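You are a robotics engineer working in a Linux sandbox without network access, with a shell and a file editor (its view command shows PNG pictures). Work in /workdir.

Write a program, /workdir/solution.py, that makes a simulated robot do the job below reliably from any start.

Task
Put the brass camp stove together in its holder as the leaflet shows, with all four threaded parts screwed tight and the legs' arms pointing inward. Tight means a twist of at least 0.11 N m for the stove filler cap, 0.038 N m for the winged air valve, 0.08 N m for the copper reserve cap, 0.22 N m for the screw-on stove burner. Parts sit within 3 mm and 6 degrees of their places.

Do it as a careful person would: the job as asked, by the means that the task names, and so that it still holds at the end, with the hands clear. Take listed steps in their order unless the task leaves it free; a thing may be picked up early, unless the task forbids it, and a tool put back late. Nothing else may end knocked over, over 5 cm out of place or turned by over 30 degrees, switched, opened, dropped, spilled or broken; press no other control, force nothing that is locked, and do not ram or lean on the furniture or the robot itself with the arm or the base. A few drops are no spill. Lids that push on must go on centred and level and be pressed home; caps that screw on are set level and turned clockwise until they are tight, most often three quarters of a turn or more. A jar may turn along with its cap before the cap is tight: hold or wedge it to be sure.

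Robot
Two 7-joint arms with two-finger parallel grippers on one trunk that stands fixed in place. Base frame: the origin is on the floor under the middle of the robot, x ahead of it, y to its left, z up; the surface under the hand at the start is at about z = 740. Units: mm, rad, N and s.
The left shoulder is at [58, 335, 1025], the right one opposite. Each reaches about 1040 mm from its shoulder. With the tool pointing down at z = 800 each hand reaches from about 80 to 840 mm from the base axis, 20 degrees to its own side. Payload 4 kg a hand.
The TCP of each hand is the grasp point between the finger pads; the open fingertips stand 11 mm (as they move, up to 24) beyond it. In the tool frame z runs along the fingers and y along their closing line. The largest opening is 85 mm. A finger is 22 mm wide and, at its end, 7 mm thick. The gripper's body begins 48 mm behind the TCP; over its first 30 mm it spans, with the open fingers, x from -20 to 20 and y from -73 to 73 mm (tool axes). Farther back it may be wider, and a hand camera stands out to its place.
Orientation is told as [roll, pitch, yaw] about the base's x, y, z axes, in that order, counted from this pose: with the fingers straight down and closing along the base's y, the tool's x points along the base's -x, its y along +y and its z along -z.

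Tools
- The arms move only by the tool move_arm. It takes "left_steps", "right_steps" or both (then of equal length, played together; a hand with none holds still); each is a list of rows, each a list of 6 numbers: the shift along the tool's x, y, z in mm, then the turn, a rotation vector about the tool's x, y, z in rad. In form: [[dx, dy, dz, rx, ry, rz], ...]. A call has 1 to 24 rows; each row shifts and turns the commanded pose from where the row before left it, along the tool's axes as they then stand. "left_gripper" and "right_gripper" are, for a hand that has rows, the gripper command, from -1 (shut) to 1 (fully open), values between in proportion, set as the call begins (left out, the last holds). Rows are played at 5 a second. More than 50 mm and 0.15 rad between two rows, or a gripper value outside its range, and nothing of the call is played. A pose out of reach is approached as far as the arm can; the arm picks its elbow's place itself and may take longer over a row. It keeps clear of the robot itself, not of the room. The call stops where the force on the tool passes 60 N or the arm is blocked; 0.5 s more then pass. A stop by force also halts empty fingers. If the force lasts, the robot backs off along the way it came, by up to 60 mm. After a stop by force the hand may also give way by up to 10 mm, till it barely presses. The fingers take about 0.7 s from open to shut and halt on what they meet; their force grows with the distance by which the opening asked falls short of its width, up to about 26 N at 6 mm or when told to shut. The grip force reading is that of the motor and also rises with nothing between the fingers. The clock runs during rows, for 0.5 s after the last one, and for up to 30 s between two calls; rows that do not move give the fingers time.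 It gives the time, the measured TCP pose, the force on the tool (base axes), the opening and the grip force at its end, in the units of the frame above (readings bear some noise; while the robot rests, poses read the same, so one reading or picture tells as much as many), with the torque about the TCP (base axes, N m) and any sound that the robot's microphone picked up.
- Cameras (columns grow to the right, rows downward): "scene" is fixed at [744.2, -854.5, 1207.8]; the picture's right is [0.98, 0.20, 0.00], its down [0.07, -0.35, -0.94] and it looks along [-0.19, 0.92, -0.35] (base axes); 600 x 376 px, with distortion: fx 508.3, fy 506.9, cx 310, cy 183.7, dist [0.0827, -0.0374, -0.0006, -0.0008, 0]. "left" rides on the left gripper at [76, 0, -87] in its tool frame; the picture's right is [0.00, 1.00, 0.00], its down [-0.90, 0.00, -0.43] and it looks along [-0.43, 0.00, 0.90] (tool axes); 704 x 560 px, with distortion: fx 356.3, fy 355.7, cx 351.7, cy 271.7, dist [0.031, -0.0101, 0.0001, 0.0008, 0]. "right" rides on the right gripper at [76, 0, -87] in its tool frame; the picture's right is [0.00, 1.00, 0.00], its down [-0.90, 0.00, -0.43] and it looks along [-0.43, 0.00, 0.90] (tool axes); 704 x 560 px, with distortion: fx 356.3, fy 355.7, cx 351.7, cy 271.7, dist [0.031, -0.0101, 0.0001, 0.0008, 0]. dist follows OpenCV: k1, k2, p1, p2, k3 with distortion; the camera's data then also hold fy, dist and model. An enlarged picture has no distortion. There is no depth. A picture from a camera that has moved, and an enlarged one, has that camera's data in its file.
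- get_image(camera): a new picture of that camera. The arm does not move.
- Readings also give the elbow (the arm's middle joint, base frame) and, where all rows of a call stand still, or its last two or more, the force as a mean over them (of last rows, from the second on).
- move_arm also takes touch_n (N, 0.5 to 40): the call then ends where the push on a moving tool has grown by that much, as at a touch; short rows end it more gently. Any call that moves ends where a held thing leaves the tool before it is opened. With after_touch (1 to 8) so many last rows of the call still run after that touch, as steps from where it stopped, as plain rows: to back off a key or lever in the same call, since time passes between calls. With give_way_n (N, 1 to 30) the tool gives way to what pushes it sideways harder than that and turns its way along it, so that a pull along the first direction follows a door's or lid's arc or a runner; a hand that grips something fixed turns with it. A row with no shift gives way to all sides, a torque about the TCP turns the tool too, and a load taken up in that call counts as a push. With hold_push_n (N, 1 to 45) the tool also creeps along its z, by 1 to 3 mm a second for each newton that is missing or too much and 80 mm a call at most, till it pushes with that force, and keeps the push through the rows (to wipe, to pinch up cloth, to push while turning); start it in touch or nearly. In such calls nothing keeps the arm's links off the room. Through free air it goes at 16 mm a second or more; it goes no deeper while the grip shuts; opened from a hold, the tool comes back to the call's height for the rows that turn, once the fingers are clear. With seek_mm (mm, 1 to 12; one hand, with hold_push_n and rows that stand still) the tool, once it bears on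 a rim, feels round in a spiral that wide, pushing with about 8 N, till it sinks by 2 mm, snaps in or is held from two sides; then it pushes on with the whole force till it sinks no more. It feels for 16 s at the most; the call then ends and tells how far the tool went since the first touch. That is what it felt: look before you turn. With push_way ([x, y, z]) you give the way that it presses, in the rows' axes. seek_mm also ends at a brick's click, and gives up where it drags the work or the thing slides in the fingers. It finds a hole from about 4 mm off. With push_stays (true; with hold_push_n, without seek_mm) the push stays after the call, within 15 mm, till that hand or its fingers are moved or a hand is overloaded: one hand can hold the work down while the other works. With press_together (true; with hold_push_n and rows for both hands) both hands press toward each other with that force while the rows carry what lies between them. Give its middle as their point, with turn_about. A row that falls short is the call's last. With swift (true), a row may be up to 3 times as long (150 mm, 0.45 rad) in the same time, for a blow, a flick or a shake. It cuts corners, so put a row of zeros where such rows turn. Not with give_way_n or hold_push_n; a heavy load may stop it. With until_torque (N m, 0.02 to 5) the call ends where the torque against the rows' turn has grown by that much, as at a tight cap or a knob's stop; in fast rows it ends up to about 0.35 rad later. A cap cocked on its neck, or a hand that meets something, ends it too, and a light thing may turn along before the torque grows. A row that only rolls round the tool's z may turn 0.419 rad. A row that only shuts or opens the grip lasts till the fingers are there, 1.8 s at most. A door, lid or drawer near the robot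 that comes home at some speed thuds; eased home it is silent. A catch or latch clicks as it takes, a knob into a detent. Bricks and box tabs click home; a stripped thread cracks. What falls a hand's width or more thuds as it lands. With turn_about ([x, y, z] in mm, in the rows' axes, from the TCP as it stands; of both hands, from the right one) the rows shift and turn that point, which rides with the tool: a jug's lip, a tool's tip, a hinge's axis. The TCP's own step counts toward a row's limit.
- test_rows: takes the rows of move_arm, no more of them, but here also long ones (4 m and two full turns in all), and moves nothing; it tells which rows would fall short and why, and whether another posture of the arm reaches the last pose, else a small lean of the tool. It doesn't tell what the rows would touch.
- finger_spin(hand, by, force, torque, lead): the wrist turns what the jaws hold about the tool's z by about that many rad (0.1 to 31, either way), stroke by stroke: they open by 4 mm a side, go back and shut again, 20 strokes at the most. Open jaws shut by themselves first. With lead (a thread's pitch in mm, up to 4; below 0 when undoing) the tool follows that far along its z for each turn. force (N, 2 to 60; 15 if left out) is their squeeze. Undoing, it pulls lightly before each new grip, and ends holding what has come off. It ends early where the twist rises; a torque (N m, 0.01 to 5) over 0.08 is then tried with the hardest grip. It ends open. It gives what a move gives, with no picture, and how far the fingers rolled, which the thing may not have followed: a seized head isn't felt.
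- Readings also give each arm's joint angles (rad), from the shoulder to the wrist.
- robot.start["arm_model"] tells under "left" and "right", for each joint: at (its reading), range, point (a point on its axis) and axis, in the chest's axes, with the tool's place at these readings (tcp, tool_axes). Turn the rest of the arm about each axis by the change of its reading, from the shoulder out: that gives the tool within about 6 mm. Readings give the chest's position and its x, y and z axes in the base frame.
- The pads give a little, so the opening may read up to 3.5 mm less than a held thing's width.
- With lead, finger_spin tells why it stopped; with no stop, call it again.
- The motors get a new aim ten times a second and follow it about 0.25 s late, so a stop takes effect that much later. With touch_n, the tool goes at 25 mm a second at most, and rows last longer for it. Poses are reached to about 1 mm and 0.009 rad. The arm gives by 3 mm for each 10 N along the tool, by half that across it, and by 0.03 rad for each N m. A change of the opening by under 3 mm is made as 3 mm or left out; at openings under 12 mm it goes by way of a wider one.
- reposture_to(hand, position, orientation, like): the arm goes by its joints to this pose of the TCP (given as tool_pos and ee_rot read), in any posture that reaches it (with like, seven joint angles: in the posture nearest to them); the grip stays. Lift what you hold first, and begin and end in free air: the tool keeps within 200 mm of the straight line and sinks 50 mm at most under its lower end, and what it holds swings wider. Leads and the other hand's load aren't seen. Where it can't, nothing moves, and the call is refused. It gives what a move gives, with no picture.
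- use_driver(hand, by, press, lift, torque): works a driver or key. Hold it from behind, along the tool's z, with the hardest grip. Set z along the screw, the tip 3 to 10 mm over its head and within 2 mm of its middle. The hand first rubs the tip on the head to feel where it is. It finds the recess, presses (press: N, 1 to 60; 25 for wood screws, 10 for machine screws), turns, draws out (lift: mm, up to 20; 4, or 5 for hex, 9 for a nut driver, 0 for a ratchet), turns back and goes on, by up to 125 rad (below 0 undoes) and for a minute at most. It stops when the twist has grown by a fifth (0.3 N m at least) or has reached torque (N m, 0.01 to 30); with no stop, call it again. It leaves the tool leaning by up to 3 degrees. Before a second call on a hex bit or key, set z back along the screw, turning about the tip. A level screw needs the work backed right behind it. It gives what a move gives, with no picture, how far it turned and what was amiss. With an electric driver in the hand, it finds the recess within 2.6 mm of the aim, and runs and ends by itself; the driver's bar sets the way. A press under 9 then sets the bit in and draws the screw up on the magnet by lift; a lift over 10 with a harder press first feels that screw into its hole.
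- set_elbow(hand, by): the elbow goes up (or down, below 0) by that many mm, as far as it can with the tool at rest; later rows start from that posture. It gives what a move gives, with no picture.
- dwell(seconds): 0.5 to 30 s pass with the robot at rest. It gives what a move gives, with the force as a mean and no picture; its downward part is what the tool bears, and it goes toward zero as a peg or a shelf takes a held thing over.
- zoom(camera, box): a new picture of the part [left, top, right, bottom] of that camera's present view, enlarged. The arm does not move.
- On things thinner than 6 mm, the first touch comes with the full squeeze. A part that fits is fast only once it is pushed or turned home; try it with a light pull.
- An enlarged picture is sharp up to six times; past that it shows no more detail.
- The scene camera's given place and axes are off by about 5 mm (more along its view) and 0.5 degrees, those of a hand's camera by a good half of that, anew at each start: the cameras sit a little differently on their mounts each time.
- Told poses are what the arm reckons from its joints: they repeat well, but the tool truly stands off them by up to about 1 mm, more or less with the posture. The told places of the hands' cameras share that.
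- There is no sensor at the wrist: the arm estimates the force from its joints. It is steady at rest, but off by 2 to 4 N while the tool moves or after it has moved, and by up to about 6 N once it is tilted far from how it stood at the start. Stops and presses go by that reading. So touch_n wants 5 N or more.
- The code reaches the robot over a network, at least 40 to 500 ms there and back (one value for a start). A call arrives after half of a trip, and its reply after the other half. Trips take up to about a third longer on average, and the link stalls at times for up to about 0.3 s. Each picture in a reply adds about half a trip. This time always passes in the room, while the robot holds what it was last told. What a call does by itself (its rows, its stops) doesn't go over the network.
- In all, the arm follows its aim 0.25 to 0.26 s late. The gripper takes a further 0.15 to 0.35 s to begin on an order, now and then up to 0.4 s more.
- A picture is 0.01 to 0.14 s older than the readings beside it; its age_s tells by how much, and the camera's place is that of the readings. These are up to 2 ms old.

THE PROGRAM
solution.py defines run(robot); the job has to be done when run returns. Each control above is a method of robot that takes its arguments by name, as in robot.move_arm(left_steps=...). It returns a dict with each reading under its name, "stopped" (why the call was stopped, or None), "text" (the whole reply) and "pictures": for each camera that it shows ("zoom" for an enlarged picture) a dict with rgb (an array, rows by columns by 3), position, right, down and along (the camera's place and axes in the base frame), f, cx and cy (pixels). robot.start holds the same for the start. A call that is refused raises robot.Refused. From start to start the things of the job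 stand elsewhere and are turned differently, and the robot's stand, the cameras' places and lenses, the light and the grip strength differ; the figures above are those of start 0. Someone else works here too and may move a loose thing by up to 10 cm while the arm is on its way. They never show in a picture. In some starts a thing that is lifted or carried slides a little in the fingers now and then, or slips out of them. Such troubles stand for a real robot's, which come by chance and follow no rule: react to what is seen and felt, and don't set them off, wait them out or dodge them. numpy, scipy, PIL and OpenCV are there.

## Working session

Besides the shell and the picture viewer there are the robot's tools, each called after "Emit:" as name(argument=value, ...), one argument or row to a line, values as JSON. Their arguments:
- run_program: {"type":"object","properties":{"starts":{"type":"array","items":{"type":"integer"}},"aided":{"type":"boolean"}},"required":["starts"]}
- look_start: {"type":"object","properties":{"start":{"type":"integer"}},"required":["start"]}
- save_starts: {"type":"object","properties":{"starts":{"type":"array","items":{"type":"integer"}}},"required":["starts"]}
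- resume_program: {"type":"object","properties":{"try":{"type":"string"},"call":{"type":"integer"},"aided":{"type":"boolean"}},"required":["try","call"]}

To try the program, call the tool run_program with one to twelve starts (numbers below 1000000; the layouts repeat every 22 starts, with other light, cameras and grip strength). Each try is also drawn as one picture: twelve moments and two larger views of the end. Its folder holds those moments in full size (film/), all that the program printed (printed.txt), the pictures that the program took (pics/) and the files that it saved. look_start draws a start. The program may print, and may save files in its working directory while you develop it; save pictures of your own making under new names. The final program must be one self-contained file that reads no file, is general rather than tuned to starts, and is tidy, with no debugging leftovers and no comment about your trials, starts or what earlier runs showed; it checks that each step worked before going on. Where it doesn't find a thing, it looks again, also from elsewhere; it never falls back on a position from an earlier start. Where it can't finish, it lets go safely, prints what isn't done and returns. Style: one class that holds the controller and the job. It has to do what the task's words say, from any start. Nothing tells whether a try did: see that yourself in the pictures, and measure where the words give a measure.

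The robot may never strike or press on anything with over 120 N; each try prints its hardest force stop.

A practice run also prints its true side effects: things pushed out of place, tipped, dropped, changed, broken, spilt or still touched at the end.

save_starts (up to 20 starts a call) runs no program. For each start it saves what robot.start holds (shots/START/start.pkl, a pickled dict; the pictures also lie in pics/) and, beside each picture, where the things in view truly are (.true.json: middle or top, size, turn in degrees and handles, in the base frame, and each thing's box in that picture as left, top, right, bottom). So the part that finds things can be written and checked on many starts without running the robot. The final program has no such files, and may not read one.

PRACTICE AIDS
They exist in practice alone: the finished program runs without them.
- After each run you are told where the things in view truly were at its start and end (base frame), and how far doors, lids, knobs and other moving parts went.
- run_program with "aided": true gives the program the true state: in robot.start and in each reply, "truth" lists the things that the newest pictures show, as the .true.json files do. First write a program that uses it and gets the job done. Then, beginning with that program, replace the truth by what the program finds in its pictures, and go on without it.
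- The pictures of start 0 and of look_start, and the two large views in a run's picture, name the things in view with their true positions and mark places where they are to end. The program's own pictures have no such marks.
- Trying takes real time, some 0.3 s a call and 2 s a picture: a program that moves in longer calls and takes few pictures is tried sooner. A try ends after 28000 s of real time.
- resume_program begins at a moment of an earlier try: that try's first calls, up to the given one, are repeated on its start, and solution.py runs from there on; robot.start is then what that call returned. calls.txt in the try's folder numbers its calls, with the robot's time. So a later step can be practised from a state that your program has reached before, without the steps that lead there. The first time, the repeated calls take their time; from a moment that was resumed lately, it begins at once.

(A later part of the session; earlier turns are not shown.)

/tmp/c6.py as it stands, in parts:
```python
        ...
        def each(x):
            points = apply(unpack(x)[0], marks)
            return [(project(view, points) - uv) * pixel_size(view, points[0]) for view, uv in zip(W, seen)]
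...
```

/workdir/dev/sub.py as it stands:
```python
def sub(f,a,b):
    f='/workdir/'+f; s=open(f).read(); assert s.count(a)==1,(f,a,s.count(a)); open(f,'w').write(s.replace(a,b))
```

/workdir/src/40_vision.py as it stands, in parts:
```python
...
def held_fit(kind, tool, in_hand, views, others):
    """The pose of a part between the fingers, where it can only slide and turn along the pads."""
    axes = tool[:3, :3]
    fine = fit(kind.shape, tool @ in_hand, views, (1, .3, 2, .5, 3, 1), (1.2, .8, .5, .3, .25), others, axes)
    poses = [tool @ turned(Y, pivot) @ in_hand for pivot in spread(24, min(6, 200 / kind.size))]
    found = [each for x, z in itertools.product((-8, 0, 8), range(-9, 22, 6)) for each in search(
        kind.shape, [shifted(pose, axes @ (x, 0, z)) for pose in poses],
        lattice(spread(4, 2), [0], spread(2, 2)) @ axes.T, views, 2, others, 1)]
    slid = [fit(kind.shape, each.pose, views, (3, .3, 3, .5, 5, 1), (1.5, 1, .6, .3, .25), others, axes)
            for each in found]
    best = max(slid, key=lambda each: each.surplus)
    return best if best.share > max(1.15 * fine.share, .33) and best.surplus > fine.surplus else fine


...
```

```bash
cd /workdir; export OMP_NUM_THREADS=1 OPENBLAS_NUM_THREADS=1; python3 - <<'E'
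exec(open('dev/sub.py').read())
sub('src/40_vision.py','''    best = max(slid, key=lambda each: each.surplus)
    return best if best.share > max(1.15 * fine.share, .33) and best.surplus > fine.surplus else fine
''','''    best, margin = max(slid, key=lambda each: each.surplus), .025 if len(views) > 1 else .1
    return best if best.share > .33 and best.surplus > fine.surplus + margin * fine.count else fine
''')
E
./build.sh dev/wrap.py; timeout 500 python3 /tmp/h124.py; cat src/35_grasp.py
```

```text
264 in hand [-2.38 -0.02 37.74] [ 0.08 -0.   -1.  ] rel seat [-1.12 -0.03  9.46] share 0.76 208 surplus 76 0.8s
277 in hand [-3.21 -0.04 35.89] [ 0.17  0.   -0.99] rel seat [-3.74 -0.7  11.06] share 0.75 206 surplus 71 0.8s
right [ -0.49   0.   124.25] [ 0. -0. -1.]
mouth 58.3 34.3
nominal rel seat [ 0.04 -0.68 34.05] [ 0. -0. -1.]
917 in hand [ -1.63   0.23 123.3 ] [ 0.02 -0.   -1.  ] rel seat [ 0.55 -1.71 35.  ] share 0.54 250 surplus 36 0.2s
917 in hand [ -1.23  -0.1  135.88] [ 0.05 -0.   -1.  ] rel seat [ 0.14 -1.47 22.42] share 0.58 271 surplus 49 1.5s
nominal rel seat [-1.28  2.18 32.66] [-0.02  0.03 -1.  ]
930 in hand [  2.18   0.23 125.93] [-0.03  0.   -1.  ] rel seat [-1.81  4.86 31.05] share 0.55 246 surplus 38 0.2s
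930 in hand [ -1.82   0.61 142.65] [ 0.05 -0.01 -1.  ] rel seat [-0.64  1.55 14.22] share 0.64 246 surplus 59 1.6s
nominal rel seat [-1.44 -2.18 32.46] [-0.01 -0.02 -1.  ]
943 in hand [ -0.85   0.71 123.99] [ 0.02 -0.01 -1.  ] rel seat [-0.65 -2.32 32.71] share 0.48 243 surplus 18 0.2s
943 in hand [  2.74   0.73 141.95] [ 0.01 -0.01 -1.  ] rel seat [-1.78  0.76 14.7 ] share 0.67 254 surplus 69 1.6s


# ---------------------------------------------------------------- choosing grasps

BACK = frame((0, 0, -45))


def grips(kind, hold):
    """Tool poses in a part's frame that put the pads on this hold, with their tilts and how poorly they hold.

    Those that point the same way form a family, for which the best of them stands as leader.
    """
    tip, tools, rows, leaders = fingertip(hold.width), [], [], []
    offsets = lattice(spread(12, 1.5 if hold.cover < 5 else 3), [0], np.arange(-8.0, 32) - tip)
    line = np.outer(np.arange(*hold.band, .5) + .25 - np.mean(hold.band), Z)
    fingers = lattice(spread(11, 2.2), np.array([-1, 1]) * (hold.width / 2 + 1.5), np.arange(tip, -44, -2.5))
    room = np.vstack([fingers, lattice(spread(18, 3), spread(30, 5), [-44])])
    for tilt in hold.tilts:
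        lean = turned(Y, tilt) @ POINTING_DOWN
        x, _, z = (line @ lean[:3, :3] - offsets[:, None]).T
        inside = np.min([11 - abs(x), tip - z, z - tip + PAD_LENGTH], axis=0)
        cover, firm = (np.clip(inside / margin, 0, 1).sum(0) / 2 for margin in (1.5, 4))
        good = np.flatnonzero(cover >= hold.cover)
        good = good[distance(kind.shape.solids, apply(hold.frames[0] @ lean, room + offsets[good, None])).min(1) > .9]
        poor = 6 * hold.cover / firm[good] + abs(offsets[good, 0]) / 5 + (offsets[good, 2] + tip + 8) / 12
        for at in hold.frames if len(good) else []:
            tools += [at @ lean @ frame(offset) for offset in offsets[good]]
            rows += [(abs(tilt), hold.cost + cost, len(leaders)) for cost in poor]
            leaders.append(tools[poor.argmin() - len(good)])
    tilts, costs, family = np.transpose(rows)
    return Record(tools=np.array(tools), tilts=tilts, costs=costs, family=family.astype(int), leaders=np.array(leaders))


def open_balls(width, gap):
    """The room that the fingers need to close on this width, from a gap at each side."""
    balls = hand_balls(width + 2 * gap)
    balls[:, 2] += fingertip(width) - fingertip(width + 2 * gap)
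    balls[balls[:, 3] >= 10, 3] += 3
    return balls


def approach_slack(hand, tools, rise):
    """How well the arm reaches each tool pose, from behind and from above."""
    return np.min([posture(hand, poses).slack for poses in (tools, tools @ BACK, shifted(tools, Z * rise))], axis=0)


def arm_costs(arm, site, tools, solids):
    """For each grip on each pose of a site: the cost of the hand's lean and of the arm's reach and room."""
    up = site.poses[:, 2] @ tools
    lean = np.degrees(np.arccos(np.clip(-up[..., 2], -1, 1)))
    table = np.where((lean < site.lean) & (abs(up[..., 1]) < .6), (lean / 28) ** 3 + 30 * abs(up[..., 1]), np.inf)
    row, column = np.nonzero(np.isfinite(table))
    poses, balls = site.poses[column] @ tools[row], hand_balls(30)
    slack = approach_slack(arm.hand, poses, site.rise)
    room = clearance(arm.hand, poses, balls[balls[:, 3] > 20], solids, 20)
    costs = .4 / (np.maximum(slack, 0) + .05) + (20 - room) / 4 + effort(arm.hand, poses, arm.start) / 3
    for failed in arm.failures:
        costs += 30 * np.exp(-(stride(poses, failed) / 60) ** 2)
    table[row, column] += np.where((slack > -.08) & (room > -8), costs, np.inf)
    return table + site.costs


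def best_poses(hand, site, tools, table, budget, width, gap, solids):
    """For each grip: the cost and index of the site's best pose within the budget at which the fingers have room."""
    up = site.poses[:, 2] @ tools
    lowest = up[..., 3] + up[..., 2] * fingertip(width) - 11 * abs(up[..., 0]) - width / 2 * abs(up[..., 1])
    table = np.where(lowest > ground(solids, site.poses[:, :3, 3])[:, 2] + .7, table, np.inf)
    row, column = np.nonzero(table < np.minimum(budget - 2.8, np.sort(table)[:, :96][:, -1] + .01)[:, None])
    poses = site.poses[column] @ tools[row]
    index, balls = np.flatnonzero(approach_slack(hand, poses, site.rise) > .02), open_balls(width, gap)
    stages = (poses, .7), (poses @ BACK, 5), (shifted(poses, Z * site.rise), 2), (shifted(poses, Z * 4), 1.2)
    for moved, least in stages:
        room = clearance(hand, moved[index], balls, solids, 5)
        index, room = index[room >= least], room[room >= least]
    exact = np.full(table.shape, np.inf)
    exact[row[index], column[index]] = table[row[index], column[index]] + 14 / room
    return exact.min(1), exact.argmin(1)


def choose_grasp(arm, kind, pose, goal, solids, limit):
    """The best way for an arm to take a part to one of the goal's poses, if one costs less than the limit."""
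    best = None
    if len(kind.rolls) > 6:
        pose = pose @ turned(Z, heading(-pose[2]))
    pick = Record(poses=np.array([pose @ turned(Z, roll) for roll in kind.rolls]), costs=arm.extra, rise=30, lean=65)
    for hold in goal.holds:
        each = hold.grips = hold.grips or grips(kind, hold)
        take, leave = (arm_costs(arm, site, each.leaders, solids) for site in (pick, goal))
        for gap, penalty in ((6, 0), (3, 4)):
            costs = each.costs + penalty + goal.per_tilt * each.tilts
            least = leave.min(1)[each.family] + 2.8
            bound = costs + take.min(1)[each.family] + 2.8 + least
            order = np.argsort(bound)
            for rows in np.split(order, np.cumsum(np.minimum(2 * np.arange(1, len(order)), 64))):
                if not len(rows) or bound[rows[0]] >= limit:
                    break
                tools, family = each.tools[rows], each.family[rows]
                first, picks = best_poses(arm.hand, pick, tools, take[family], limit - costs[rows] - least[rows],
                                          hold.width, gap, solids)
                if first.min() == np.inf:
                    continue
                second, places = best_poses(arm.hand, goal, tools, leave[family], limit - costs[rows] - first,
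                                            hold.width, gap, solids)
                total = costs[rows] + first + second
                if total.min() < limit:
                    limit, at = total.min(), total.argmin()
                    best = Record(cost=limit, hand=arm.hand, width=hold.width, gap=gap, goal=goal,
                                  tool=pick.poses[picks[at]] @ tools[at], place=goal.poses[places[at]],
                                  end=goal.poses[places[at]] @ tools[at])
    return best


def plan_move(arms, kind, pose, goals, solids):
    """The best move of a part to one of the goals, each of which is listed with the most that it may cost."""
    best = None
    for (goal, most), arm in itertools.product(goals, arms):
        best = choose_grasp(arm, kind, pose, goal, solids, min(most, best.cost) if best else most) or best
    return best


def seat_goal(kind, seat):
    """The poses in which a part may be let go on its seat."""
    lifts = [kind.thread.run] if kind.thread else np.unique(np.linspace(0, kind.drop, 4))
    rolls = ANY_ROLL if kind.thread else kind.rolls
    return Record(poses=np.array([seat @ frame((0, 0, lift)) @ turned(Z, roll) for lift in lifts for roll in rolls]),
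                  costs=np.repeat(lifts, len(rolls)) / 2, rise=kind.mouth - kind.seats[0][2, 3] + 22 - lifts[0],
                  holds=kind.holds, lean=35 if kind.topples else 95, per_tilt=1.5, final=True)


def rack_goal(hole):
    """The poses in which a leg may be stood back in its hole in the rack, to be taken from above."""
    return Record(poses=np.array([hole @ turned(Z, roll) for roll in ANY_ROLL]), costs=0, rise=30,
                  holds=LEG.holds + LEG.spare, lean=95, per_tilt=0.0, final=False)


def resting(kind, tilt, roll):
    """The pose of a part that is so tilted toward x and rolled, with its lowest point on the plane z = 0."""
    turn = turned(Y, tilt) @ turned(Z, roll) @ frame(-kind.shape.middle)
    return shifted(turn, -Z * apply(turn, kind.shape.points)[:, 2].min())


def onward_costs(arms, kind, bases, lean, solids):
    """How hard it is to come at each base again, with the hand leaning so far toward the base's x."""
    tools = np.array([frame(Z * 20) @ turned(Y, lean) @ attitude(yaw) for yaw in (0, 180)])
    site = Record(poses=bases, costs=-(lean / 28) ** 3, rise=30, lean=90)
    balls, costs = hand_balls(kind.holds[0].width + 12), np.full(len(bases), 50.0)
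    links = np.vstack([balls[balls[:, 3] == 10] - (0, 0, back, 0) for back in (0, 25, 50)])
    for arm in arms:
        room = clearance(arm.hand, bases @ tools[0], links, solids, 18)
        costs = np.minimum(costs, arm_costs(arm, site, tools, solids).min(0) + (18 - room) ** 2 / 8)
    return costs


def has_footing(kind, poses, solids):
    """Tells for each pose whether all of the part lies over one flat top, with nothing in its way."""
    points = kind.shape.points[::len(kind.shape.points) // 40]
    points = points @ poses[:, :3, :3].transpose(0, 2, 1) + poses[:, None, :3, 3]
    under = ground(solids, points.reshape(-1, 3)).reshape(points.shape)
    return (np.ptp(under[..., 2], axis=1) == 0) & (distance(solids, under + Z * 10).min(1) > 7)


def aside_goal(arms, kind, spots, solids, earlier):
    """The poses in which a part may be let go on the way; each costs what is then left to do.

    That is upright, or so little tilted and lifted that it still ends upright, or else as it can lie.
    Poses like the earlier ones of the part lead nowhere, and each detour costs more than the last.
    """
    detour = 12 + 6 * len(earlier)
    ways = [(kind.topples * share, drop, 0, detour * (1 + 2.5 * share ** 2 + drop / 12))
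            for share in (0, .25, .5, .75) for drop in (0, 4) if kind.topples]
    ways += [(tilt, 0, min(tilt, 180 - tilt / 2) / 2, 3 * detour + (34 if tilt < 120 else 94))
             for tilt in {tilt for tilt, _ in kind.rests if tilt > 45 or kind is RING}]
    bases = np.array([frame(spot) @ turned(Z, way) for spot in spots for way in range(0, 360, 20)])
    onward = {lean: onward_costs(arms, kind, bases, lean, solids) for lean in {way[2] for way in ways}}
    roll, poses, costs = max(roll for _, roll in kind.rests), [], []
    for tilt, drop, lean, cost in ways:
        for side in (roll, roll + 180) if tilt else [roll]:
            poses += list(bases @ frame(Z * drop) @ resting(kind, tilt, side))
            costs += list(cost + onward[lean] + np.arange(len(bases)) // 18 / 2)
    poses = np.array(poses)
    costs = np.where(has_footing(kind, poses, solids), costs, np.inf)
    for pose in earlier:
        costs += 80 * np.exp(-(gap_between(poses, pose) / 60) ** 2 - 2 * ((poses - pose)[:, :3, 2] ** 2).sum(1))
    return Record(poses=poses, costs=costs, rise=25, holds=kind.holds + kind.spare, lean=75, per_tilt=0.0, final=False)


def free_spots(kind, body, marks, solids, count=6):
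    """Flat places among the marks on the table that have room round them and are well in reach."""
    spots = ground(solids, body[:3, 3] + lattice(spread(360, 12), spread(360, 12)))
    spots = spots[(beyond(marks, spots) < -12) & (distance(solids, spots + Z * 10) > 8)]
    rim, size = circle(15), min(kind.size, 46)
    edge = ground(solids, (spots[:, None] + (size + 3) * rim).reshape(-1, 3))[:, 2].reshape(len(spots), -1)
    spots = spots[(edge == spots[:, 2:]).all(1)]
    room = np.array([(distance(solids, spots[:, None] + (size + out) * rim + Z * (10 + out / 3)) > 7).mean(1)
                     for out in (-size / 2, 4, 16, 30, 50, 80, 120)])
    above = np.array([frame(spot + Z * 70) for spot in spots]).reshape(-1, 4, 4) @ attitude(180)
    reach = np.max([np.minimum(posture(hand, above).slack, .6) for hand in SIDES], axis=0)
    scores = 2 * room.sum(0) + 6 * reach - np.linalg.norm(spots - body[:3, 3], axis=1) / 200
    return spots[peaks(scores * (room[:2].min(0) == 1) * (reach > .1), spots, 55, count)]


def twisting_centre(hand, kind, pose, run, solids):
    """The lowest place of the upright tool on a screwed part at which it can turn all round down the run."""
    hold = kind.holds[0]
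    for depth in np.arange(hold.band[0], hold.band[1] - hold.cover):
        centre = pose[:3, 3] + Z * (depth + fingertip(hold.width))
        tools = np.array([attitude(yaw, 0, centre - Z * run) for yaw in ANY_ROLL])
        if clearance(hand, tools, open_balls(hold.width, 5), solids).min() > 2:
            return centre
    raise RuntimeError(f"no room to turn the {kind.name}")


def grounded(kind, pose, solids):
    """The pose of a part, set exactly on the top that it seems to rest on."""
    above = heights(kind, pose, solids)
    above = above[above > -4].min(initial=9)
    return shifted(pose, -Z * above * (abs(above) < 2.5))
```

Emit:
run_program(
  starts=[116,124,11,14,7,4,9,19,20,21,15,17],
  aided=true,
)

```text
start 116: the program ran to its end; ended at 1639 s after 934 calls; force stops 0; side effects: none; picture: runs/041_start116/film.png
truly, at the start (base frame, mm): spirit cup middle [430.0, 1.0, 746.0], turned -60.0 degrees; inner flame cap middle [824.0, -114.0, 749.0], turned 0.0 degrees; black outer flame cap middle [778.0, -143.0, 764.0], turned 8.0 degrees; stove windshield middle [386.0, 209.0, 787.0], turned -44.0 degrees; stove leg middle [335.0, 170.0, 820.0], turned -134.0 degrees; stove leg middle [371.0, 136.0, 820.0], turned -134.0 degrees; stove leg middle [407.0, 101.0, 820.0], turned -134.0 degrees; iron pot ring middle [501.0, 271.0, 768.0], turned -44.0 degrees; stove filler cap middle [701.0, 151.0, 751.0], turned 125.0 degrees; winged air valve middle [561.0, -45.0, 746.0], turned 101.0 degrees; copper reserve cap middle [727.0, 29.0, 761.0], turned -30.0 degrees; screw-on stove burner middle [530.0, 30.0, 764.0], turned -153.0 degrees; brass stove body middle [610.0, 93.0, 796.0], turned -45.0 degrees; stove burner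 board middle [737.0, -87.0, 751.0], turned -33.0 degrees; stove frame board middle [439.0, 206.0, 756.0], turned -44.0 degrees; stove leaflet middle [824.0, 292.0, 873.0], turned -35.0 degrees
truly, at the end (base frame, mm): spirit cup middle [601.0, 92.0, 833.0], turned -38.0 degrees; inner flame cap middle [601.0, 92.0, 879.0], turned 30.0 degrees; black outer flame cap middle [601.0, 92.0, 882.0], turned 38.0 degrees; stove windshield middle [601.0, 91.0, 850.0], turned 0.0 degrees; stove leg middle [641.0, 131.0, 851.0], turned 44.0 degrees; stove leg middle [547.0, 107.0, 851.0], turned 164.0 degrees; stove leg middle [615.0, 38.0, 851.0], turned -76.0 degrees; iron pot ring middle [600.0, 92.0, 914.0], turned 14.0 degrees; stove filler cap middle [569.0, 60.0, 828.0], turned 25.0 degrees; winged air valve middle [569.0, 60.0, 842.0], turned 15.0 degrees; screw-on stove burner middle [601.0, 92.0, 857.0], turned -157.0 degrees; stove frame board middle [439.0, 206.0, 756.0], turned -44.0 degrees
Setback with the reserve cap: it is no longer where it was.
The stove is put together.
calls 934 real 2692 sim 1639.0

start 124: the program ran to its end; ended at 1543 s after 926 calls; force stops 0; side effects: none; picture: runs/041_start124/film.png
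truly, at the start (base frame, mm): spirit cup middle [439.0, -160.0, 746.0], turned -57.0 degrees; inner flame cap middle [629.0, 69.0, 749.0], turned 77.0 degrees; black outer flame cap middle [491.0, -80.0, 752.0], turned -82.0 degrees; stove windshield middle [407.0, 93.0, 787.0], turned -47.0 degrees; stove leg middle [354.0, 58.0, 820.0], turned -137.0 degrees; stove leg middle [388.0, 21.0, 820.0], turned -137.0 degrees; stove leg middle [422.0, -16.0, 820.0], turned -137.0 degrees; iron pot ring middle [526.0, 148.0, 768.0], turned -47.0 degrees; stove filler cap middle [841.0, -91.0, 751.0], turned -81.0 degrees; winged air valve middle [524.0, -149.0, 746.0], turned -23.0 degrees; copper reserve cap middle [690.0, -114.0, 751.0], turned -135.0 degrees; screw-on stove burner middle [579.0, -316.0, 757.0], turned 1.0 degrees; stove frame board middle [460.0, 87.0, 756.0], turned -47.0 degrees; brass stove body middle [610.0, -49.0, 796.0], turned -45.0 degrees
truly, at the end (base frame, mm): spirit cup middle [600.0, -49.0, 833.0], turned -28.0 degrees; inner flame cap middle [601.0, -50.0, 879.0], turned 90.0 degrees; black outer flame cap middle [600.0, -50.0, 882.0], turned -23.0 degrees; stove windshield middle [601.0, -49.0, 850.0], turned -15.0 degrees; stove leg middle [641.0, -10.0, 851.0], turned 44.0 degrees; stove leg middle [547.0, -35.0, 851.0], turned 165.0 degrees; stove leg middle [615.0, -104.0, 851.0], turned -75.0 degrees; iron pot ring middle [600.0, -49.0, 914.0], turned -166.0 degrees; stove filler cap middle [569.0, -81.0, 828.0], turned -16.0 degrees; winged air valve middle [569.0, -81.0, 842.0], turned 164.0 degrees; screw-on stove burner middle [601.0, -50.0, 857.0], turned -128.0 degrees; door lever middle [644.0, 801.0, 1021.0],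 turned to -0.0 degrees (shut 0.0, open 40.0); light switch rocker middle [837.0, 554.0, 1193.0], turned to 7.0 degrees (shut -7.0, open 7.0)
truly, parts that move: light switch rocker turns from -7 (shut) to 7 (open) degrees: 7 at the start, 7 to 7 on the way, 7 at the end; door lever turns from 0 (shut) to 40 (open) degrees: -0 at the start, -0 to -0 on the way, -0 at the end
The stove is put together.
calls 926 real 2659 sim 1542.8

start 11: the program ran to its end; ended at 2012 s after 1079 calls; force stops 0; side effects: none; picture: runs/041_start11/film.png
truly, at the start (base frame, mm): spirit cup middle [473.0, 99.0, 758.0], turned -132.0 degrees; inner flame cap middle [785.0, -292.0, 761.0], turned 41.0 degrees; black outer flame cap middle [711.0, -376.0, 752.0], turned -9.0 degrees; stove windshield middle [384.0, -47.0, 782.0], turned -143.0 degrees; stove leg middle [432.0, 25.0, 820.0], turned -130.0 degrees; stove leg middle [471.0, -7.0, 820.0], turned -130.0 degrees; stove leg middle [509.0, -39.0, 820.0], turned -130.0 degrees; iron pot ring middle [591.0, 138.0, 768.0], turned -40.0 degrees; stove filler cap middle [629.0, -286.0, 751.0], turned 42.0 degrees; winged air valve middle [562.0, -89.0, 746.0], turned 56.0 degrees; copper reserve cap middle [530.0, -141.0, 749.0], turned 61.0 degrees; screw-on stove burner middle [950.0, -184.0, 757.0], turned 119.0 degrees; stove frame board middle [533.0, 69.0, 756.0], turned -40.0 degrees; brass stove body middle [681.0, -49.0, 796.0], turned -45.0 degrees
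truly, at the end (base frame, mm): spirit cup middle [671.0, -51.0, 833.0], turned -130.0 degrees; inner flame cap middle [671.0, -51.0, 879.0], turned 41.0 degrees; black outer flame cap middle [671.0, -50.0, 882.0], turned 82.0 degrees; stove windshield middle [672.0, -50.0, 850.0], turned 176.0 degrees; stove leg middle [711.0, -11.0, 851.0], turned 45.0 degrees; stove leg middle [618.0, -35.0, 851.0], turned 164.0 degrees; stove leg middle [686.0, -105.0, 851.0], turned -74.0 degrees; iron pot ring middle [672.0, -50.0, 914.0], turned -166.0 degrees; stove filler cap middle [640.0, -82.0, 828.0], turned 98.0 degrees; winged air valve middle [640.0, -82.0, 842.0], turned -106.0 degrees; copper reserve cap middle [660.0, -7.0, 824.0], turned 66.0 degrees; screw-on stove burner middle [672.0, -50.0, 857.0], turned -60.0 degrees; door lever middle [715.0, 801.0, 1021.0], turned to -0.0 degrees (shut 0.0, open 40.0)
truly, parts that move: door lever turns from 0 (shut) to 40 (open) degrees: -0 at the start, -0 to -0 on the way, -0 at the end
Setback with the air valve: it slipped in the fingers.
Setback with the air valve: there is no way to take hold of it.
Setback with the air valve: it slipped in the fingers.
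Setback with the air valve: there is no way to take hold of it.
Setback with the air valve: there is no way to take hold of it.
Setback with the spirit cup: it is no longer where it was.
The stove is put together.
calls 1079 real 3195 sim 2012.1

start 14: the program ran to its end; ended at 1608 s after 893 calls; force stops 0; side effects: none; picture: runs/041_start14/film.png
truly, at the start (base frame, mm): spirit cup middle [439.0, -160.0, 746.0], turned -57.0 degrees; inner flame cap middle [629.0, 69.0, 749.0], turned 77.0 degrees; black outer flame cap middle [491.0, -80.0, 752.0], turned -82.0 degrees; stove windshield middle [407.0, 93.0, 787.0], turned -47.0 degrees; stove leg middle [354.0, 58.0, 820.0], turned -137.0 degrees; stove leg middle [388.0, 21.0, 820.0], turned -137.0 degrees; stove leg middle [422.0, -16.0, 820.0], turned -137.0 degrees; iron pot ring middle [526.0, 148.0, 768.0], turned -47.0 degrees; stove filler cap middle [841.0, -91.0, 751.0], turned -81.0 degrees; winged air valve middle [524.0, -149.0, 746.0], turned -23.0 degrees; copper reserve cap middle [690.0, -114.0, 751.0], turned -135.0 degrees; screw-on stove burner middle [579.0, -316.0, 757.0], turned 1.0 degrees; stove frame board middle [460.0, 87.0, 756.0], turned -47.0 degrees; brass stove body middle [610.0, -49.0, 796.0], turned -45.0 degrees
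truly, at the end (base frame, mm): spirit cup middle [601.0, -50.0, 833.0], turned -13.0 degrees; inner flame cap middle [602.0, -49.0, 879.0], turned 75.0 degrees; black outer flame cap middle [601.0, -50.0, 882.0], turned -68.0 degrees; stove windshield middle [601.0, -49.0, 850.0], turned -108.0 degrees; stove leg middle [641.0, -10.0, 851.0], turned 44.0 degrees; stove leg middle [547.0, -35.0, 851.0], turned 164.0 degrees; stove leg middle [615.0, -104.0, 851.0], turned -76.0 degrees; iron pot ring middle [601.0, -48.0, 914.0], turned -166.0 degrees; stove filler cap middle [569.0, -81.0, 828.0], turned -6.0 degrees; winged air valve middle [569.0, -81.0, 842.0], turned -166.0 degrees; screw-on stove burner middle [601.0, -49.0, 857.0], turned -29.0 degrees; door lever middle [644.0, 801.0, 1021.0], turned to -0.0 degrees (shut 0.0, open 40.0); light switch rocker middle [837.0, 554.0, 1193.0], turned to 7.0 degrees (shut -7.0, open 7.0)
truly, parts that move: light switch rocker turns from -7 (shut) to 7 (open) degrees: 7 at the start, 7 to 7 on the way, 7 at the end; door lever turns from 0 (shut) to 40 (open) degrees: -0 at the start, -0 to -0 on the way, -0 at the end
The stove is put together.
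calls 893 real 2683 sim 1608.1

start 7: the program ran to its end; ended at 1806 s after 938 calls; force stops 0; side effects: none; picture: runs/041_start7/film.png
truly, at the start (base frame, mm): spirit cup middle [586.0, -17.0, 746.0], turned 163.0 degrees; inner flame cap middle [705.0, -168.0, 761.0], turned 90.0 degrees; black outer flame cap middle [979.0, -23.0, 752.0], turned -133.0 degrees; stove windshield middle [529.0, 168.0, 787.0], turned 54.0 degrees; stove leg middle [467.0, 127.0, 820.0], turned -132.0 degrees; stove leg middle [504.0, 93.0, 820.0], turned -132.0 degrees; stove leg middle [541.0, 60.0, 820.0], turned -132.0 degrees; iron pot ring middle [631.0, 232.0, 768.0], turned -42.0 degrees; stove filler cap middle [861.0, 103.0, 751.0], turned 158.0 degrees; winged air valve middle [698.0, -267.0, 746.0], turned -168.0 degrees; copper reserve cap middle [959.0, -143.0, 749.0], turned 11.0 degrees; screw-on stove burner middle [627.0, -130.0, 757.0], turned 56.0 degrees; stove frame board middle [571.0, 166.0, 756.0], turned -42.0 degrees; brass stove body middle [716.0, 57.0, 796.0], turned -45.0 degrees; stove burner board middle [826.0, -147.0, 751.0], turned -44.0 degrees
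truly, at the end (base frame, mm): spirit cup middle [706.0, 56.0, 833.0], turned 179.0 degrees; inner flame cap middle [706.0, 56.0, 879.0], turned 30.0 degrees; black outer flame cap middle [705.0, 57.0, 882.0], turned -166.0 degrees; stove windshield middle [707.0, 55.0, 850.0], turned 110.0 degrees; stove leg middle [746.0, 96.0, 851.0], turned 45.0 degrees; stove leg middle [652.0, 71.0, 851.0], turned 165.0 degrees; stove leg middle [721.0, 2.0, 851.0], turned -75.0 degrees; iron pot ring middle [706.0, 56.0, 914.0], turned -165.0 degrees; stove filler cap middle [675.0, 24.0, 828.0], turned 146.0 degrees; winged air valve middle [675.0, 24.0, 842.0], turned 135.0 degrees; copper reserve cap middle [694.0, 100.0, 824.0], turned 43.0 degrees; screw-on stove burner middle [706.0, 56.0, 857.0], turned -15.0 degrees
The stove is put together.
calls 938 real 2925 sim 1806.3

start 4: the program ran to its end; ended at 1600 s after 920 calls; force stops 0; side effects: none; picture: runs/041_start4/film.png
truly, at the start (base frame, mm): spirit cup middle [485.0, 147.0, 758.0], turned 116.0 degrees; inner flame cap middle [805.0, 61.0, 749.0], turned -164.0 degrees; black outer flame cap middle [751.0, 105.0, 752.0], turned 57.0 degrees; stove windshield middle [530.0, -126.0, 775.0], turned -38.0 degrees; stove leg middle [416.0, 116.0, 820.0], turned -137.0 degrees; stove leg middle [450.0, 80.0, 820.0], turned -137.0 degrees; stove leg middle [484.0, 43.0, 820.0], turned -137.0 degrees; iron pot ring middle [589.0, 207.0, 768.0], turned -47.0 degrees; stove filler cap middle [686.0, -269.0, 751.0], turned -49.0 degrees; winged air valve middle [596.0, -74.0, 746.0], turned 159.0 degrees; copper reserve cap middle [803.0, -17.0, 761.0], turned 8.0 degrees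; screw-on stove burner middle [911.0, -171.0, 757.0], turned 46.0 degrees; stove frame board middle [523.0, 146.0, 756.0], turned -47.0 degrees; brass stove body middle [681.0, 22.0, 796.0], turned -45.0 degrees; stove leaflet middle [873.0, 274.0, 873.0], turned -46.0 degrees
truly, at the end (base frame, mm): spirit cup middle [672.0, 22.0, 833.0], turned -79.0 degrees; inner flame cap middle [671.0, 21.0, 879.0], turned 136.0 degrees; black outer flame cap middle [671.0, 21.0, 882.0], turned -79.0 degrees; stove windshield middle [672.0, 22.0, 850.0], turned -39.0 degrees; stove leg middle [711.0, 61.0, 851.0], turned 44.0 degrees; stove leg middle [617.0, 37.0, 851.0], turned 165.0 degrees; stove leg middle [685.0, -32.0, 851.0], turned -75.0 degrees; iron pot ring middle [671.0, 23.0, 914.0], turned -165.0 degrees; stove filler cap middle [639.0, -10.0, 828.0], turned -34.0 degrees; winged air valve middle [639.0, -10.0, 842.0], turned -141.0 degrees; screw-on stove burner middle [671.0, 22.0, 857.0], turned -94.0 degrees
The stove is put together.
calls 920 real 2699 sim 1600.3

start 9: the program ran to its end; ended at 1721 s after 928 calls; force stops 0; side effects: none; picture: runs/041_start9/film.png
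truly, at the start (base frame, mm): spirit cup middle [441.0, 25.0, 746.0], turned 123.0 degrees; inner flame cap middle [652.0, -190.0, 749.0], turned -11.0 degrees; black outer flame cap middle [775.0, -36.0, 764.0], turned -123.0 degrees; stove windshield middle [475.0, 229.0, 787.0], turned -43.0 degrees; stove leg middle [425.0, 189.0, 820.0], turned -133.0 degrees; stove leg middle [462.0, 155.0, 820.0], turned -133.0 degrees; stove leg middle [498.0, 121.0, 820.0], turned -133.0 degrees; iron pot ring middle [589.0, 294.0, 768.0], turned -43.0 degrees; stove filler cap middle [491.0, -20.0, 751.0], turned -119.0 degrees; winged air valve middle [741.0, -235.0, 746.0], turned 72.0 degrees; copper reserve cap middle [693.0, -83.0, 761.0], turned 128.0 degrees; screw-on stove burner middle [588.0, -52.0, 757.0], turned -148.0 degrees; stove frame board middle [528.0, 227.0, 756.0], turned -43.0 degrees; brass stove body middle [681.0, 93.0, 796.0], turned -45.0 degrees; stove burner board middle [753.0, -82.0, 751.0], turned -44.0 degrees
truly, at the end (base frame, mm): spirit cup middle [671.0, 91.0, 833.0], turned -177.0 degrees; black outer flame cap middle [672.0, 92.0, 882.0], turned -122.0 degrees; stove windshield middle [671.0, 92.0, 850.0], turned 152.0 degrees; stove leg middle [712.0, 132.0, 851.0], turned 44.0 degrees; stove leg middle [618.0, 107.0, 851.0], turned 164.0 degrees; stove leg middle [686.0, 37.0, 851.0], turned -75.0 degrees; iron pot ring middle [671.0, 91.0, 914.0], turned -45.0 degrees; stove filler cap middle [640.0, 60.0, 828.0], turned -150.0 degrees; winged air valve middle [640.0, 60.0, 842.0], turned -16.0 degrees; copper reserve cap middle [660.0, 135.0, 824.0], turned 147.0 degrees; screw-on stove burner middle [672.0, 92.0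, 857.0], turned -115.0 degrees; stove frame board middle [528.0, 227.0, 756.0], turned -43.0 degrees
Setback with the reserve cap: it is no longer where it was.
The stove is put together.
calls 928 real 2770 sim 1721.2

start 19: the program ran to its end; ended at 1741 s after 907 calls; force stops 0; side effects: none; picture: runs/041_start19/film.png
truly, at the start (base frame, mm): spirit cup middle [410.0, 160.0, 758.0], turned 57.0 degrees; inner flame cap middle [845.0, -94.0, 749.0], turned 81.0 degrees; black outer flame cap middle [588.0, -233.0, 752.0], turned -50.0 degrees; stove windshield middle [435.0, -30.0, 775.0], turned 47.0 degrees; stove leg middle [331.0, 150.0, 820.0], turned -133.0 degrees; stove leg middle [367.0, 116.0, 820.0], turned -133.0 degrees; stove leg middle [404.0, 82.0, 820.0], turned -133.0 degrees; iron pot ring middle [496.0, 253.0, 768.0], turned -43.0 degrees; stove filler cap middle [489.0, -151.0, 751.0], turned -176.0 degrees; winged air valve middle [553.0, -206.0, 746.0], turned -43.0 degrees; copper reserve cap middle [761.0, 28.0, 761.0], turned 40.0 degrees; screw-on stove burner middle [630.0, -106.0, 769.0], turned 100.0 degrees; brass stove body middle [575.0, 57.0, 796.0], turned -45.0 degrees; stove frame board middle [434.0, 187.0, 756.0], turned -43.0 degrees; stove leaflet middle [754.0, 318.0, 873.0], turned -42.0 degrees; stove burner board middle [681.0, -79.0, 751.0], turned -43.0 degrees
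truly, at the end (base frame, mm): spirit cup middle [566.0, 57.0, 833.0], turned -2.0 degrees; black outer flame cap middle [567.0, 56.0, 882.0], turned -20.0 degrees; stove windshield middle [567.0, 57.0, 850.0], turned 32.0 degrees; stove leg middle [607.0, 96.0, 851.0], turned 45.0 degrees; stove leg middle [511.0, 72.0, 851.0], turned 164.0 degrees; stove leg middle [580.0, 3.0, 851.0], turned -75.0 degrees; iron pot ring middle [565.0, 56.0, 914.0], turned 14.0 degrees; stove filler cap middle [534.0, 25.0, 828.0], turned 120.0 degrees; winged air valve middle [534.0, 25.0, 842.0], turned -166.0 degrees; copper reserve cap middle [555.0, 100.0, 824.0], turned -34.0 degrees; screw-on stove burner middle [566.0, 57.0, 857.0], turned -34.0 degrees; light switch rocker middle [802.0, 660.0, 1193.0], turned to 7.0 degrees (shut -7.0, open 7.0); stove frame board middle [435.0, 187.0, 756.0], turned -43.0 degrees; stove leaflet middle [754.0, 318.0, 873.0], turned -42.0 degrees
truly, parts that move: light switch rocker turns from -7 (shut) to 7 (open) degrees: 7 at the start, 7 to 7 on the way, 7 at the end; door lever turns from 0 (shut) to 40 (open) degrees: -0 at the start, -0 to -0 on the way, -0 at the end
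The stove is put together.
calls 907 real 2834 sim 1740.5

start 20: the program ran to its end; ended at 1601 s after 905 calls; force stops 0; side effects: none; picture: runs/041_start20/film.png
truly, at the start (base frame, mm): spirit cup middle [387.0, -109.0, 746.0], turned -65.0 degrees; inner flame cap middle [727.0, 106.0, 749.0], turned -136.0 degrees; black outer flame cap middle [590.0, -282.0, 752.0], turned 67.0 degrees; stove windshield middle [532.0, 227.0, 787.0], turned 20.0 degrees; stove leg middle [462.0, 287.0, 820.0], turned 179.0 degrees; stove leg middle [461.0, 237.0, 820.0], turned 179.0 degrees; stove leg middle [459.0, 187.0, 820.0], turned 179.0 degrees; iron pot ring middle [649.0, 233.0, 768.0], turned -91.0 degrees; stove filler cap middle [412.0, 40.0, 751.0], turned 44.0 degrees; winged air valve middle [410.0, -244.0, 746.0], turned 100.0 degrees; copper reserve cap middle [517.0, -93.0, 761.0], turned 139.0 degrees; screw-on stove burner middle [440.0, 114.0, 758.0], turned 172.0 degrees; stove frame board middle [559.0, 235.0, 756.0], turned -91.0 degrees; stove burner board middle [576.0, -141.0, 751.0], turned -89.0 degrees; brass stove body middle [597.0, 34.0, 796.0], turned -90.0 degrees
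truly, at the end (base frame, mm): spirit cup middle [591.0, 40.0, 833.0], turned -61.0 degrees; inner flame cap middle [590.0, 40.0, 879.0], turned -121.0 degrees; black outer flame cap middle [590.0, 40.0, 882.0], turned 172.0 degrees; stove windshield middle [590.0, 40.0, 850.0], turned 50.0 degrees; stove leg middle [646.0, 40.0, 851.0], turned 0.0 degrees; stove leg middle [563.0, 88.0, 851.0], turned 119.0 degrees; stove leg middle [562.0, -8.0, 851.0], turned -120.0 degrees; iron pot ring middle [590.0, 40.0, 914.0], turned -30.0 degrees; stove filler cap middle [545.0, 40.0, 828.0], turned 72.0 degrees; winged air valve middle [545.0, 40.0, 842.0], turned -136.0 degrees; copper reserve cap middle [613.0, 79.0, 824.0], turned -164.0 degrees; screw-on stove burner middle [590.0, 40.0, 857.0], turned -169.0 degrees; stove frame board middle [559.0, 235.0, 756.0], turned -91.0 degrees
Setback with the reserve cap: it is no longer where it was.
The stove is put together.
calls 905 real 2663 sim 1600.4

start 21: the program ran to its end; ended at 1900 s after 909 calls; force stops 0; side effects: none; picture: runs/041_start21/film.png
truly, at the start (base frame, mm): spirit cup middle [404.0, 116.0, 746.0], turned 74.0 degrees; inner flame cap middle [568.0, -91.0, 761.0], turned -19.0 degrees; black outer flame cap middle [489.0, 14.0, 752.0], turned 98.0 degrees; stove windshield middle [361.0, 298.0, 775.0], turned 65.0 degrees; stove leg middle [458.0, 286.0, 820.0], turned -178.0 degrees; stove leg middle [459.0, 236.0, 820.0], turned -178.0 degrees; stove leg middle [461.0, 186.0, 820.0], turned -178.0 degrees; iron pot ring middle [648.0, 241.0, 768.0], turned -88.0 degrees; stove filler cap middle [430.0, -248.0, 751.0], turned -135.0 degrees; winged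 air valve middle [674.0, -277.0, 746.0], turned 139.0 degrees; copper reserve cap middle [465.0, 63.0, 749.0], turned -175.0 degrees; screw-on stove burner middle [380.0, -142.0, 758.0], turned 57.0 degrees; brass stove body middle [597.0, 34.0, 796.0], turned -90.0 degrees; stove burner board middle [565.0, -145.0, 751.0], turned -91.0 degrees; stove frame board middle [558.0, 239.0, 756.0], turned -88.0 degrees
truly, at the end (base frame, mm): spirit cup middle [590.0, 40.0, 833.0], turned -1.0 degrees; black outer flame cap middle [590.0, 41.0, 882.0], turned -143.0 degrees; stove windshield middle [590.0, 40.0, 850.0], turned 35.0 degrees; stove leg middle [646.0, 40.0, 851.0], turned 0.0 degrees; stove leg middle [563.0, 89.0, 851.0], turned 120.0 degrees; stove leg middle [561.0, -9.0, 851.0], turned -120.0 degrees; iron pot ring middle [590.0, 40.0, 914.0], turned -30.0 degrees; stove filler cap middle [545.0, 41.0, 828.0], turned -77.0 degrees; winged air valve middle [545.0, 41.0, 842.0], turned -151.0 degrees; copper reserve cap middle [613.0, 79.0, 824.0], turned -175.0 degrees; stove frame board middle [558.0, 239.0, 756.0], turned -88.0 degrees
Setback with the filler cap: it is no longer where it was.
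The stove is put together.
calls 909 real 2848 sim 1899.7

start 15: the program ran to its end; ended at 1503 s after 917 calls; force stops 0; side effects: none; picture: runs/041_start15/film.png
truly, at the start (base frame, mm): spirit cup middle [514.0, -67.0, 746.0], turned 133.0 degrees; inner flame cap middle [643.0, -211.0, 749.0], turned -171.0 degrees; black outer flame cap middle [809.0, -144.0, 764.0], turned 53.0 degrees; stove windshield middle [393.0, 5.0, 782.0], turned -61.0 degrees; stove leg middle [382.0, 132.0, 820.0], turned -132.0 degrees; stove leg middle [419.0, 99.0, 820.0], turned -132.0 degrees; stove leg middle [456.0, 65.0, 820.0], turned -132.0 degrees; iron pot ring middle [545.0, 239.0, 768.0], turned -42.0 degrees; stove filler cap middle [855.0, -25.0, 763.0], turned -153.0 degrees; winged air valve middle [698.0, 173.0, 746.0], turned -130.0 degrees; copper reserve cap middle [798.0, 35.0, 761.0], turned 104.0 degrees; screw-on stove burner middle [750.0, -243.0, 757.0], turned -165.0 degrees; stove frame board middle [485.0, 172.0, 756.0], turned -42.0 degrees; brass stove body middle [645.0, 57.0, 796.0], turned -45.0 degrees; stove leaflet middle [895.0, 258.0, 873.0], turned -46.0 degrees
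truly, at the end (base frame, mm): spirit cup middle [637.0, 57.0, 833.0], turned 118.0 degrees; black outer flame cap middle [638.0, 55.0, 882.0], turned 24.0 degrees; stove windshield middle [638.0, 56.0, 850.0], turned -38.0 degrees; stove leg middle [677.0, 95.0, 851.0], turned 45.0 degrees; stove leg middle [583.0, 70.0, 851.0], turned 165.0 degrees; stove leg middle [652.0, 2.0, 851.0], turned -75.0 degrees; iron pot ring middle [638.0, 56.0, 914.0], turned -45.0 degrees; stove filler cap middle [605.0, 24.0, 828.0], turned -86.0 degrees; winged air valve middle [605.0, 24.0, 842.0], turned 150.0 degrees; screw-on stove burner middle [637.0, 56.0, 857.0], turned 175.0 degrees
Setback with the outer flame cap: the hand has no room the way it holds it.
Setback with the leg: it slipped in the fingers.
The stove is put together.
calls 917 real 2594 sim 1503.2

start 17: the program ran to its end; ended at 1356 s after 866 calls; force stops 0; side effects: none; picture: runs/041_start17/film.png
truly, at the start (base frame, mm): spirit cup middle [374.0, -33.0, 746.0], turned 174.0 degrees; inner flame cap middle [693.0, -90.0, 749.0], turned 135.0 degrees; black outer flame cap middle [660.0, 30.0, 752.0], turned 31.0 degrees; stove windshield middle [496.0, 179.0, 787.0], turned 172.0 degrees; stove leg middle [428.0, 234.0, 820.0], turned 176.0 degrees; stove leg middle [424.0, 184.0, 820.0], turned 176.0 degrees; stove leg middle [421.0, 134.0, 820.0], turned 176.0 degrees; iron pot ring middle [612.0, 171.0, 768.0], turned -94.0 degrees; stove filler cap middle [445.0, -63.0, 751.0], turned 117.0 degrees; winged air valve middle [359.0, -173.0, 758.0], turned 31.0 degrees; copper reserve cap middle [423.0, -253.0, 761.0], turned -70.0 degrees; screw-on stove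 burner middle [674.0, -300.0, 757.0], turned 54.0 degrees; brass stove body middle [547.0, -16.0, 796.0], turned -90.0 degrees; stove burner board middle [469.0, -239.0, 751.0], turned -90.0 degrees; stove frame board middle [522.0, 177.0, 756.0], turned -94.0 degrees; stove leaflet middle [853.0, -3.0, 873.0], turned -98.0 degrees
truly, at the end (base frame, mm): spirit cup middle [540.0, -10.0, 833.0], turned 143.0 degrees; inner flame cap middle [539.0, -10.0, 879.0], turned -165.0 degrees; black outer flame cap middle [540.0, -11.0, 882.0], turned -14.0 degrees; stove windshield middle [540.0, -10.0, 850.0], turned -159.0 degrees; stove leg middle [596.0, -11.0, 851.0], turned -1.0 degrees; stove leg middle [513.0, 39.0, 851.0], turned 119.0 degrees; stove leg middle [511.0, -58.0, 851.0], turned -121.0 degrees; iron pot ring middle [540.0, -10.0, 914.0], turned -31.0 degrees; stove filler cap middle [495.0, -10.0, 828.0], turned 71.0 degrees; winged air valve middle [495.0, -10.0, 842.0], turned 15.0 degrees; copper reserve cap middle [563.0, 29.0, 824.0], turned -89.0 degrees; screw-on stove burner middle [540.0, -10.0, 857.0], turned -6.0 degrees; stove burner board middle [469.0, -240.0, 751.0], turned -90.0 degrees
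The stove is put together.
calls 866 real 2379 sim 1355.5
```

```bash
cd /workdir; grep -n "air valve" runs/041_start11/log.txt | head -40; awk '/== air valve/{c++} c>=2' runs/041_start11/log.txt | awk '/== spirit cup/{d++} d<2' | cut -c1-210 | head -120
```

```text
25:hunt air valve [([561, -90, 745], 0.57), ([970, -194, 747], 0.41)]
26:  96   231 == air valve real 800
79: 319   621 == air valve real 1356
84:Setback with the air valve: it slipped in the fingers.
86: 339   668 == air valve real 1425
87:hunt air valve [([598, -113, 742], 0.29), ([682, -114, 826], 0.14)]
90:Setback with the air valve: there is no way to take hold of it.
92: 354   690 == air valve real 1464
97:Setback with the air valve: it slipped in the fingers.
99: 375   746 == air valve real 1515
101:hunt air valve [([617, -144, 747], 0.4), ([649, -29, 836], 0.15)]
104:Setback with the air valve: there is no way to take hold of it.
106: 399   807 == air valve real 1611
109:Setback with the air valve: there is no way to take hold of it.
111: 405   826 == air valve real 1641
119: 434   904 == air valve real 1727
129: 463   965 == air valve real 1811
139: 492  1012 == air valve real 1867
151: 598  1155 == air valve real 2064
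 319   621 == air valve real 1356
 325   629  found r [553.1 -83.8 752.2] tilt 114.5 moved 2 [2, 0.7, 0.76, 0.85]
 325   629  plan r [ 710.4 -221.1  762.3] 114 cost 122 w 13 gap 3 lean 10/9 tip [-0.  -4.3 -3.9] 33s
 334   659  reach: part moved [-0.2  0.1  0.1] err [ 0.4  0.4 -1.3]
 336   662  picked 12.9
Setback with the air valve: it slipped in the fingers.
 337   665  RECOVER 0.0 25.8
 339   668 == air valve real 1425
hunt air valve [([598, -113, 742], 0.29), ([682, -114, 826], 0.14)]
 354   690  found r [ 603.3 -123.7  752.5] tilt 115.2 moved 6 [2, 0.63, 0.69, 0.83]
 354   690  no plan
Setback with the air valve: there is no way to take hold of it.
 354   690  RECOVER 11.8 0.1
 354   690 == air valve real 1464
 360   709  found r [ 603.2 -124.4  751.3] tilt 114.1 moved 1 [2, 0.6, 0.66, 0.81]
 360   709  plan r [ 707.3 -220.   762.3] 114 cost 157 w 13 gap 3 lean 21/21 tip [-0.  -6.  -0.3] 14s
 369   736  reach: part moved [0.2 0.6 0. ] err [-0.9 -0.5 -0.1]
 370   739    touch=5 [ 606.9 -133.9  766.5] F [-1.7 -1.8  2.5] Mz 0.07 gap 18.9 r7 the force on the tool ch
Setback with the air valve: it slipped in the fingers.
 373   743  RECOVER 0.0 25.7
 375   746 == air valve real 1515
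 384   766  WEAK r [631.9 -81.5 830. ] tilt 31.0 misfit [ 2.1 -1.2 31.   0. ] [3, 0.26, 0.28, 0.96]
hunt air valve [([617, -144, 747], 0.4), ([649, -29, 836], 0.15)]
 399   807  found r [ 612.6 -135.1  752.8] tilt 114.9 moved 3 [2, 0.71, 0.78, 0.72]
 399   807  no plan
Setback with the air valve: there is no way to take hold of it.
 399   807  RECOVER 11.8 0.0
 399   807 == air valve real 1611
 405   826  found r [ 611.8 -134.5  752.8] tilt 115.4 moved 1 [2, 0.61, 0.66, 0.8]
 405   826  no plan
Setback with the air valve: there is no way to take hold of it.
 405   826  RECOVER 11.8 0.0
 405   826 == air valve real 1641
 414   857  found r [ 612.4 -136.   750.7] tilt 114.4 moved 3 [3, 0.54, 0.58, 0.83]
 414   857  plan r [ 707.3 -220.   762.3] 114 cost 178 w 13 gap 3 lean 39/39 tip [-0.   0.4 -5. ] 12s
 424   885  reach: part moved [-0.6  0.3  0.2] err [ 0.2 -0.2  0.4]
 426   888  picked 12.6
 429   892  held [ 0.2  0.3 -0. ] [ 0.1  1.  -0.1] 0.67 137
 432   900    touch=5 [ 705.2 -232.1  785.2] F [-3.2 -2.2  3.4] Mz -0.03 gap 11.5 r12 the force on the tool ch
 432   900  let go at [148.2 -94.3  14.3]
 434   904 == air valve real 1727
 440   913  found r [ 707.5 -222.2  762.9] tilt 113.5 moved 1 [2, 0.6, 0.65, 0.84]
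 440   913  plan r [ 704.4 -228.8  756.8] 8 cost 110 w 25 gap 6 lean 53/52 tip [ 0.  -1.8  4.4] 8s
 440   913 UNWIND None [0.789, 0.778, 0.785, 2.054, 0.894, -0.374, -0.279]
 451   944  reach: part moved [0.2 1.5 0.4] err [-0.7 -0.4 -0.4]
 452   947    touch=5 [ 704.3 -245.1  774.8] F [-1.2 -2.2  3.4] Mz 0.08 gap 35.9 r7 the force on the tool ch
 455   950  picked 24.8
 458   956  held [-0.7 -0.   0.4] [ 0.  -1.9 -0.1] 0.76 168
 461   962    touch=5 [ 686.  -221.7  774.4] F [ 1.  -0.3  3.4] Mz 0.02 gap 24.8 
 461   962  let go at [ 151.8 -101.1    5. ]
 463   965 == air valve real 1811
 463   965 UNWIND None [1.168, 1.189, 1.08, 1.981, 0.71, -0.271, 1.239]
 471   983  found r [ 701.3 -225.8  752.9] tilt 2.1 moved 4 [2, 0.63, 0.7, 0.9]
 471   983  plan r seat 0 cost 35 w 25 gap 6 lean 2/0 tip [ 0.  -0.   8.5] 0s
 479   994  reach: part moved [ 0.2 -1.2  0.1] err [-0.  -0.9  0.2]
 481   997  picked 24.8
 485  1001  held [-1.1 -0.1  0.6] [ 0.3 -2.  -0.1] 0.69 161
 485  1001  body [-0.1 -0.2 -0. ] -0.1 0.57 817
 490  1009    touch=5 [638.1 -81.6 867.5] F [1.3 1.3 6. ] Mz 0.08 gap 24.8 
 490  1009  let go at [  1.2 -44.7  84.8]
 492  1012 == air valve real 1867
 499  1020  body [-0.2 -0.3 -0. ] 0.2 0.53 804
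 499  1020  found r [637.4 -81.6 835.5] tilt 1.7 misfit [0.3 4.3 1.7 0. ] [2, 0.56, 0.63, 0.96]
 507  1034  reach: part moved [0.5 0.  0.1] err [-0.4  0.6  0.3]
 534  1080    until=0.24 [636.7 -81.  867.4] F [-1.4  1.5 -0.1] Mz -0.11 gap 24.8 
 539  1090    until=0.24 [637.9 -81.1 866.8] F [-2.1  1.6  1.9] Mz -0.14 gap 24.8 
 540  1091    until=0.24 [638.1 -80.8 866.3] F [-1.5  2.5  2.6] Mz 0.04 gap 24.8 r4 the torque grew by the a
 565  1118  borne 0.01 idle -0.01 open 0.09 [0.12, -0.06, 0.0, 0.25, 0.0, 0.1] 20
 570  1125    until=0.24 [638.5 -81.  867.8] F [2.4 1.2 1.6] Mz -0.15 gap 24.8 
 571  1127    until=0.24 [638.6 -81.3 867.5] F [2.  0.6 2.5] Mz -0.03 gap 24.8 r3 the torque grew by the a
 596  1153  borne 0.56 idle -0.01 open -0.04 [0.09, 0.05, -0.06, 0.16, 0.35, 0.52] 20
 598  1155  tight? True
 598  1155 == air valve real 2064
 605  1162  body [ 0.3  0.1 -0. ] -0.2 0.58 668
 605  1162  found r [638.1 -81.3 831.3] tilt 2.0 misfit [0.8 0.1 2.  0. ] [2, 0.58, 0.64, 0.94]
 605  1162 == spirit cup real 2072
 611  1171  found r [472.3  97.9 752.8] tilt 1.3 moved 2 [2, 0.69, 0.75, 0.89]
 611  1171  plan r seat 0 cost 13 w 48 gap 6 lean 1/0 tip [-0.   0.   1.3] 1s
Setback with the spirit cup: it is no longer where it was.
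 615  1177  RECOVER 59.9 0.0
```

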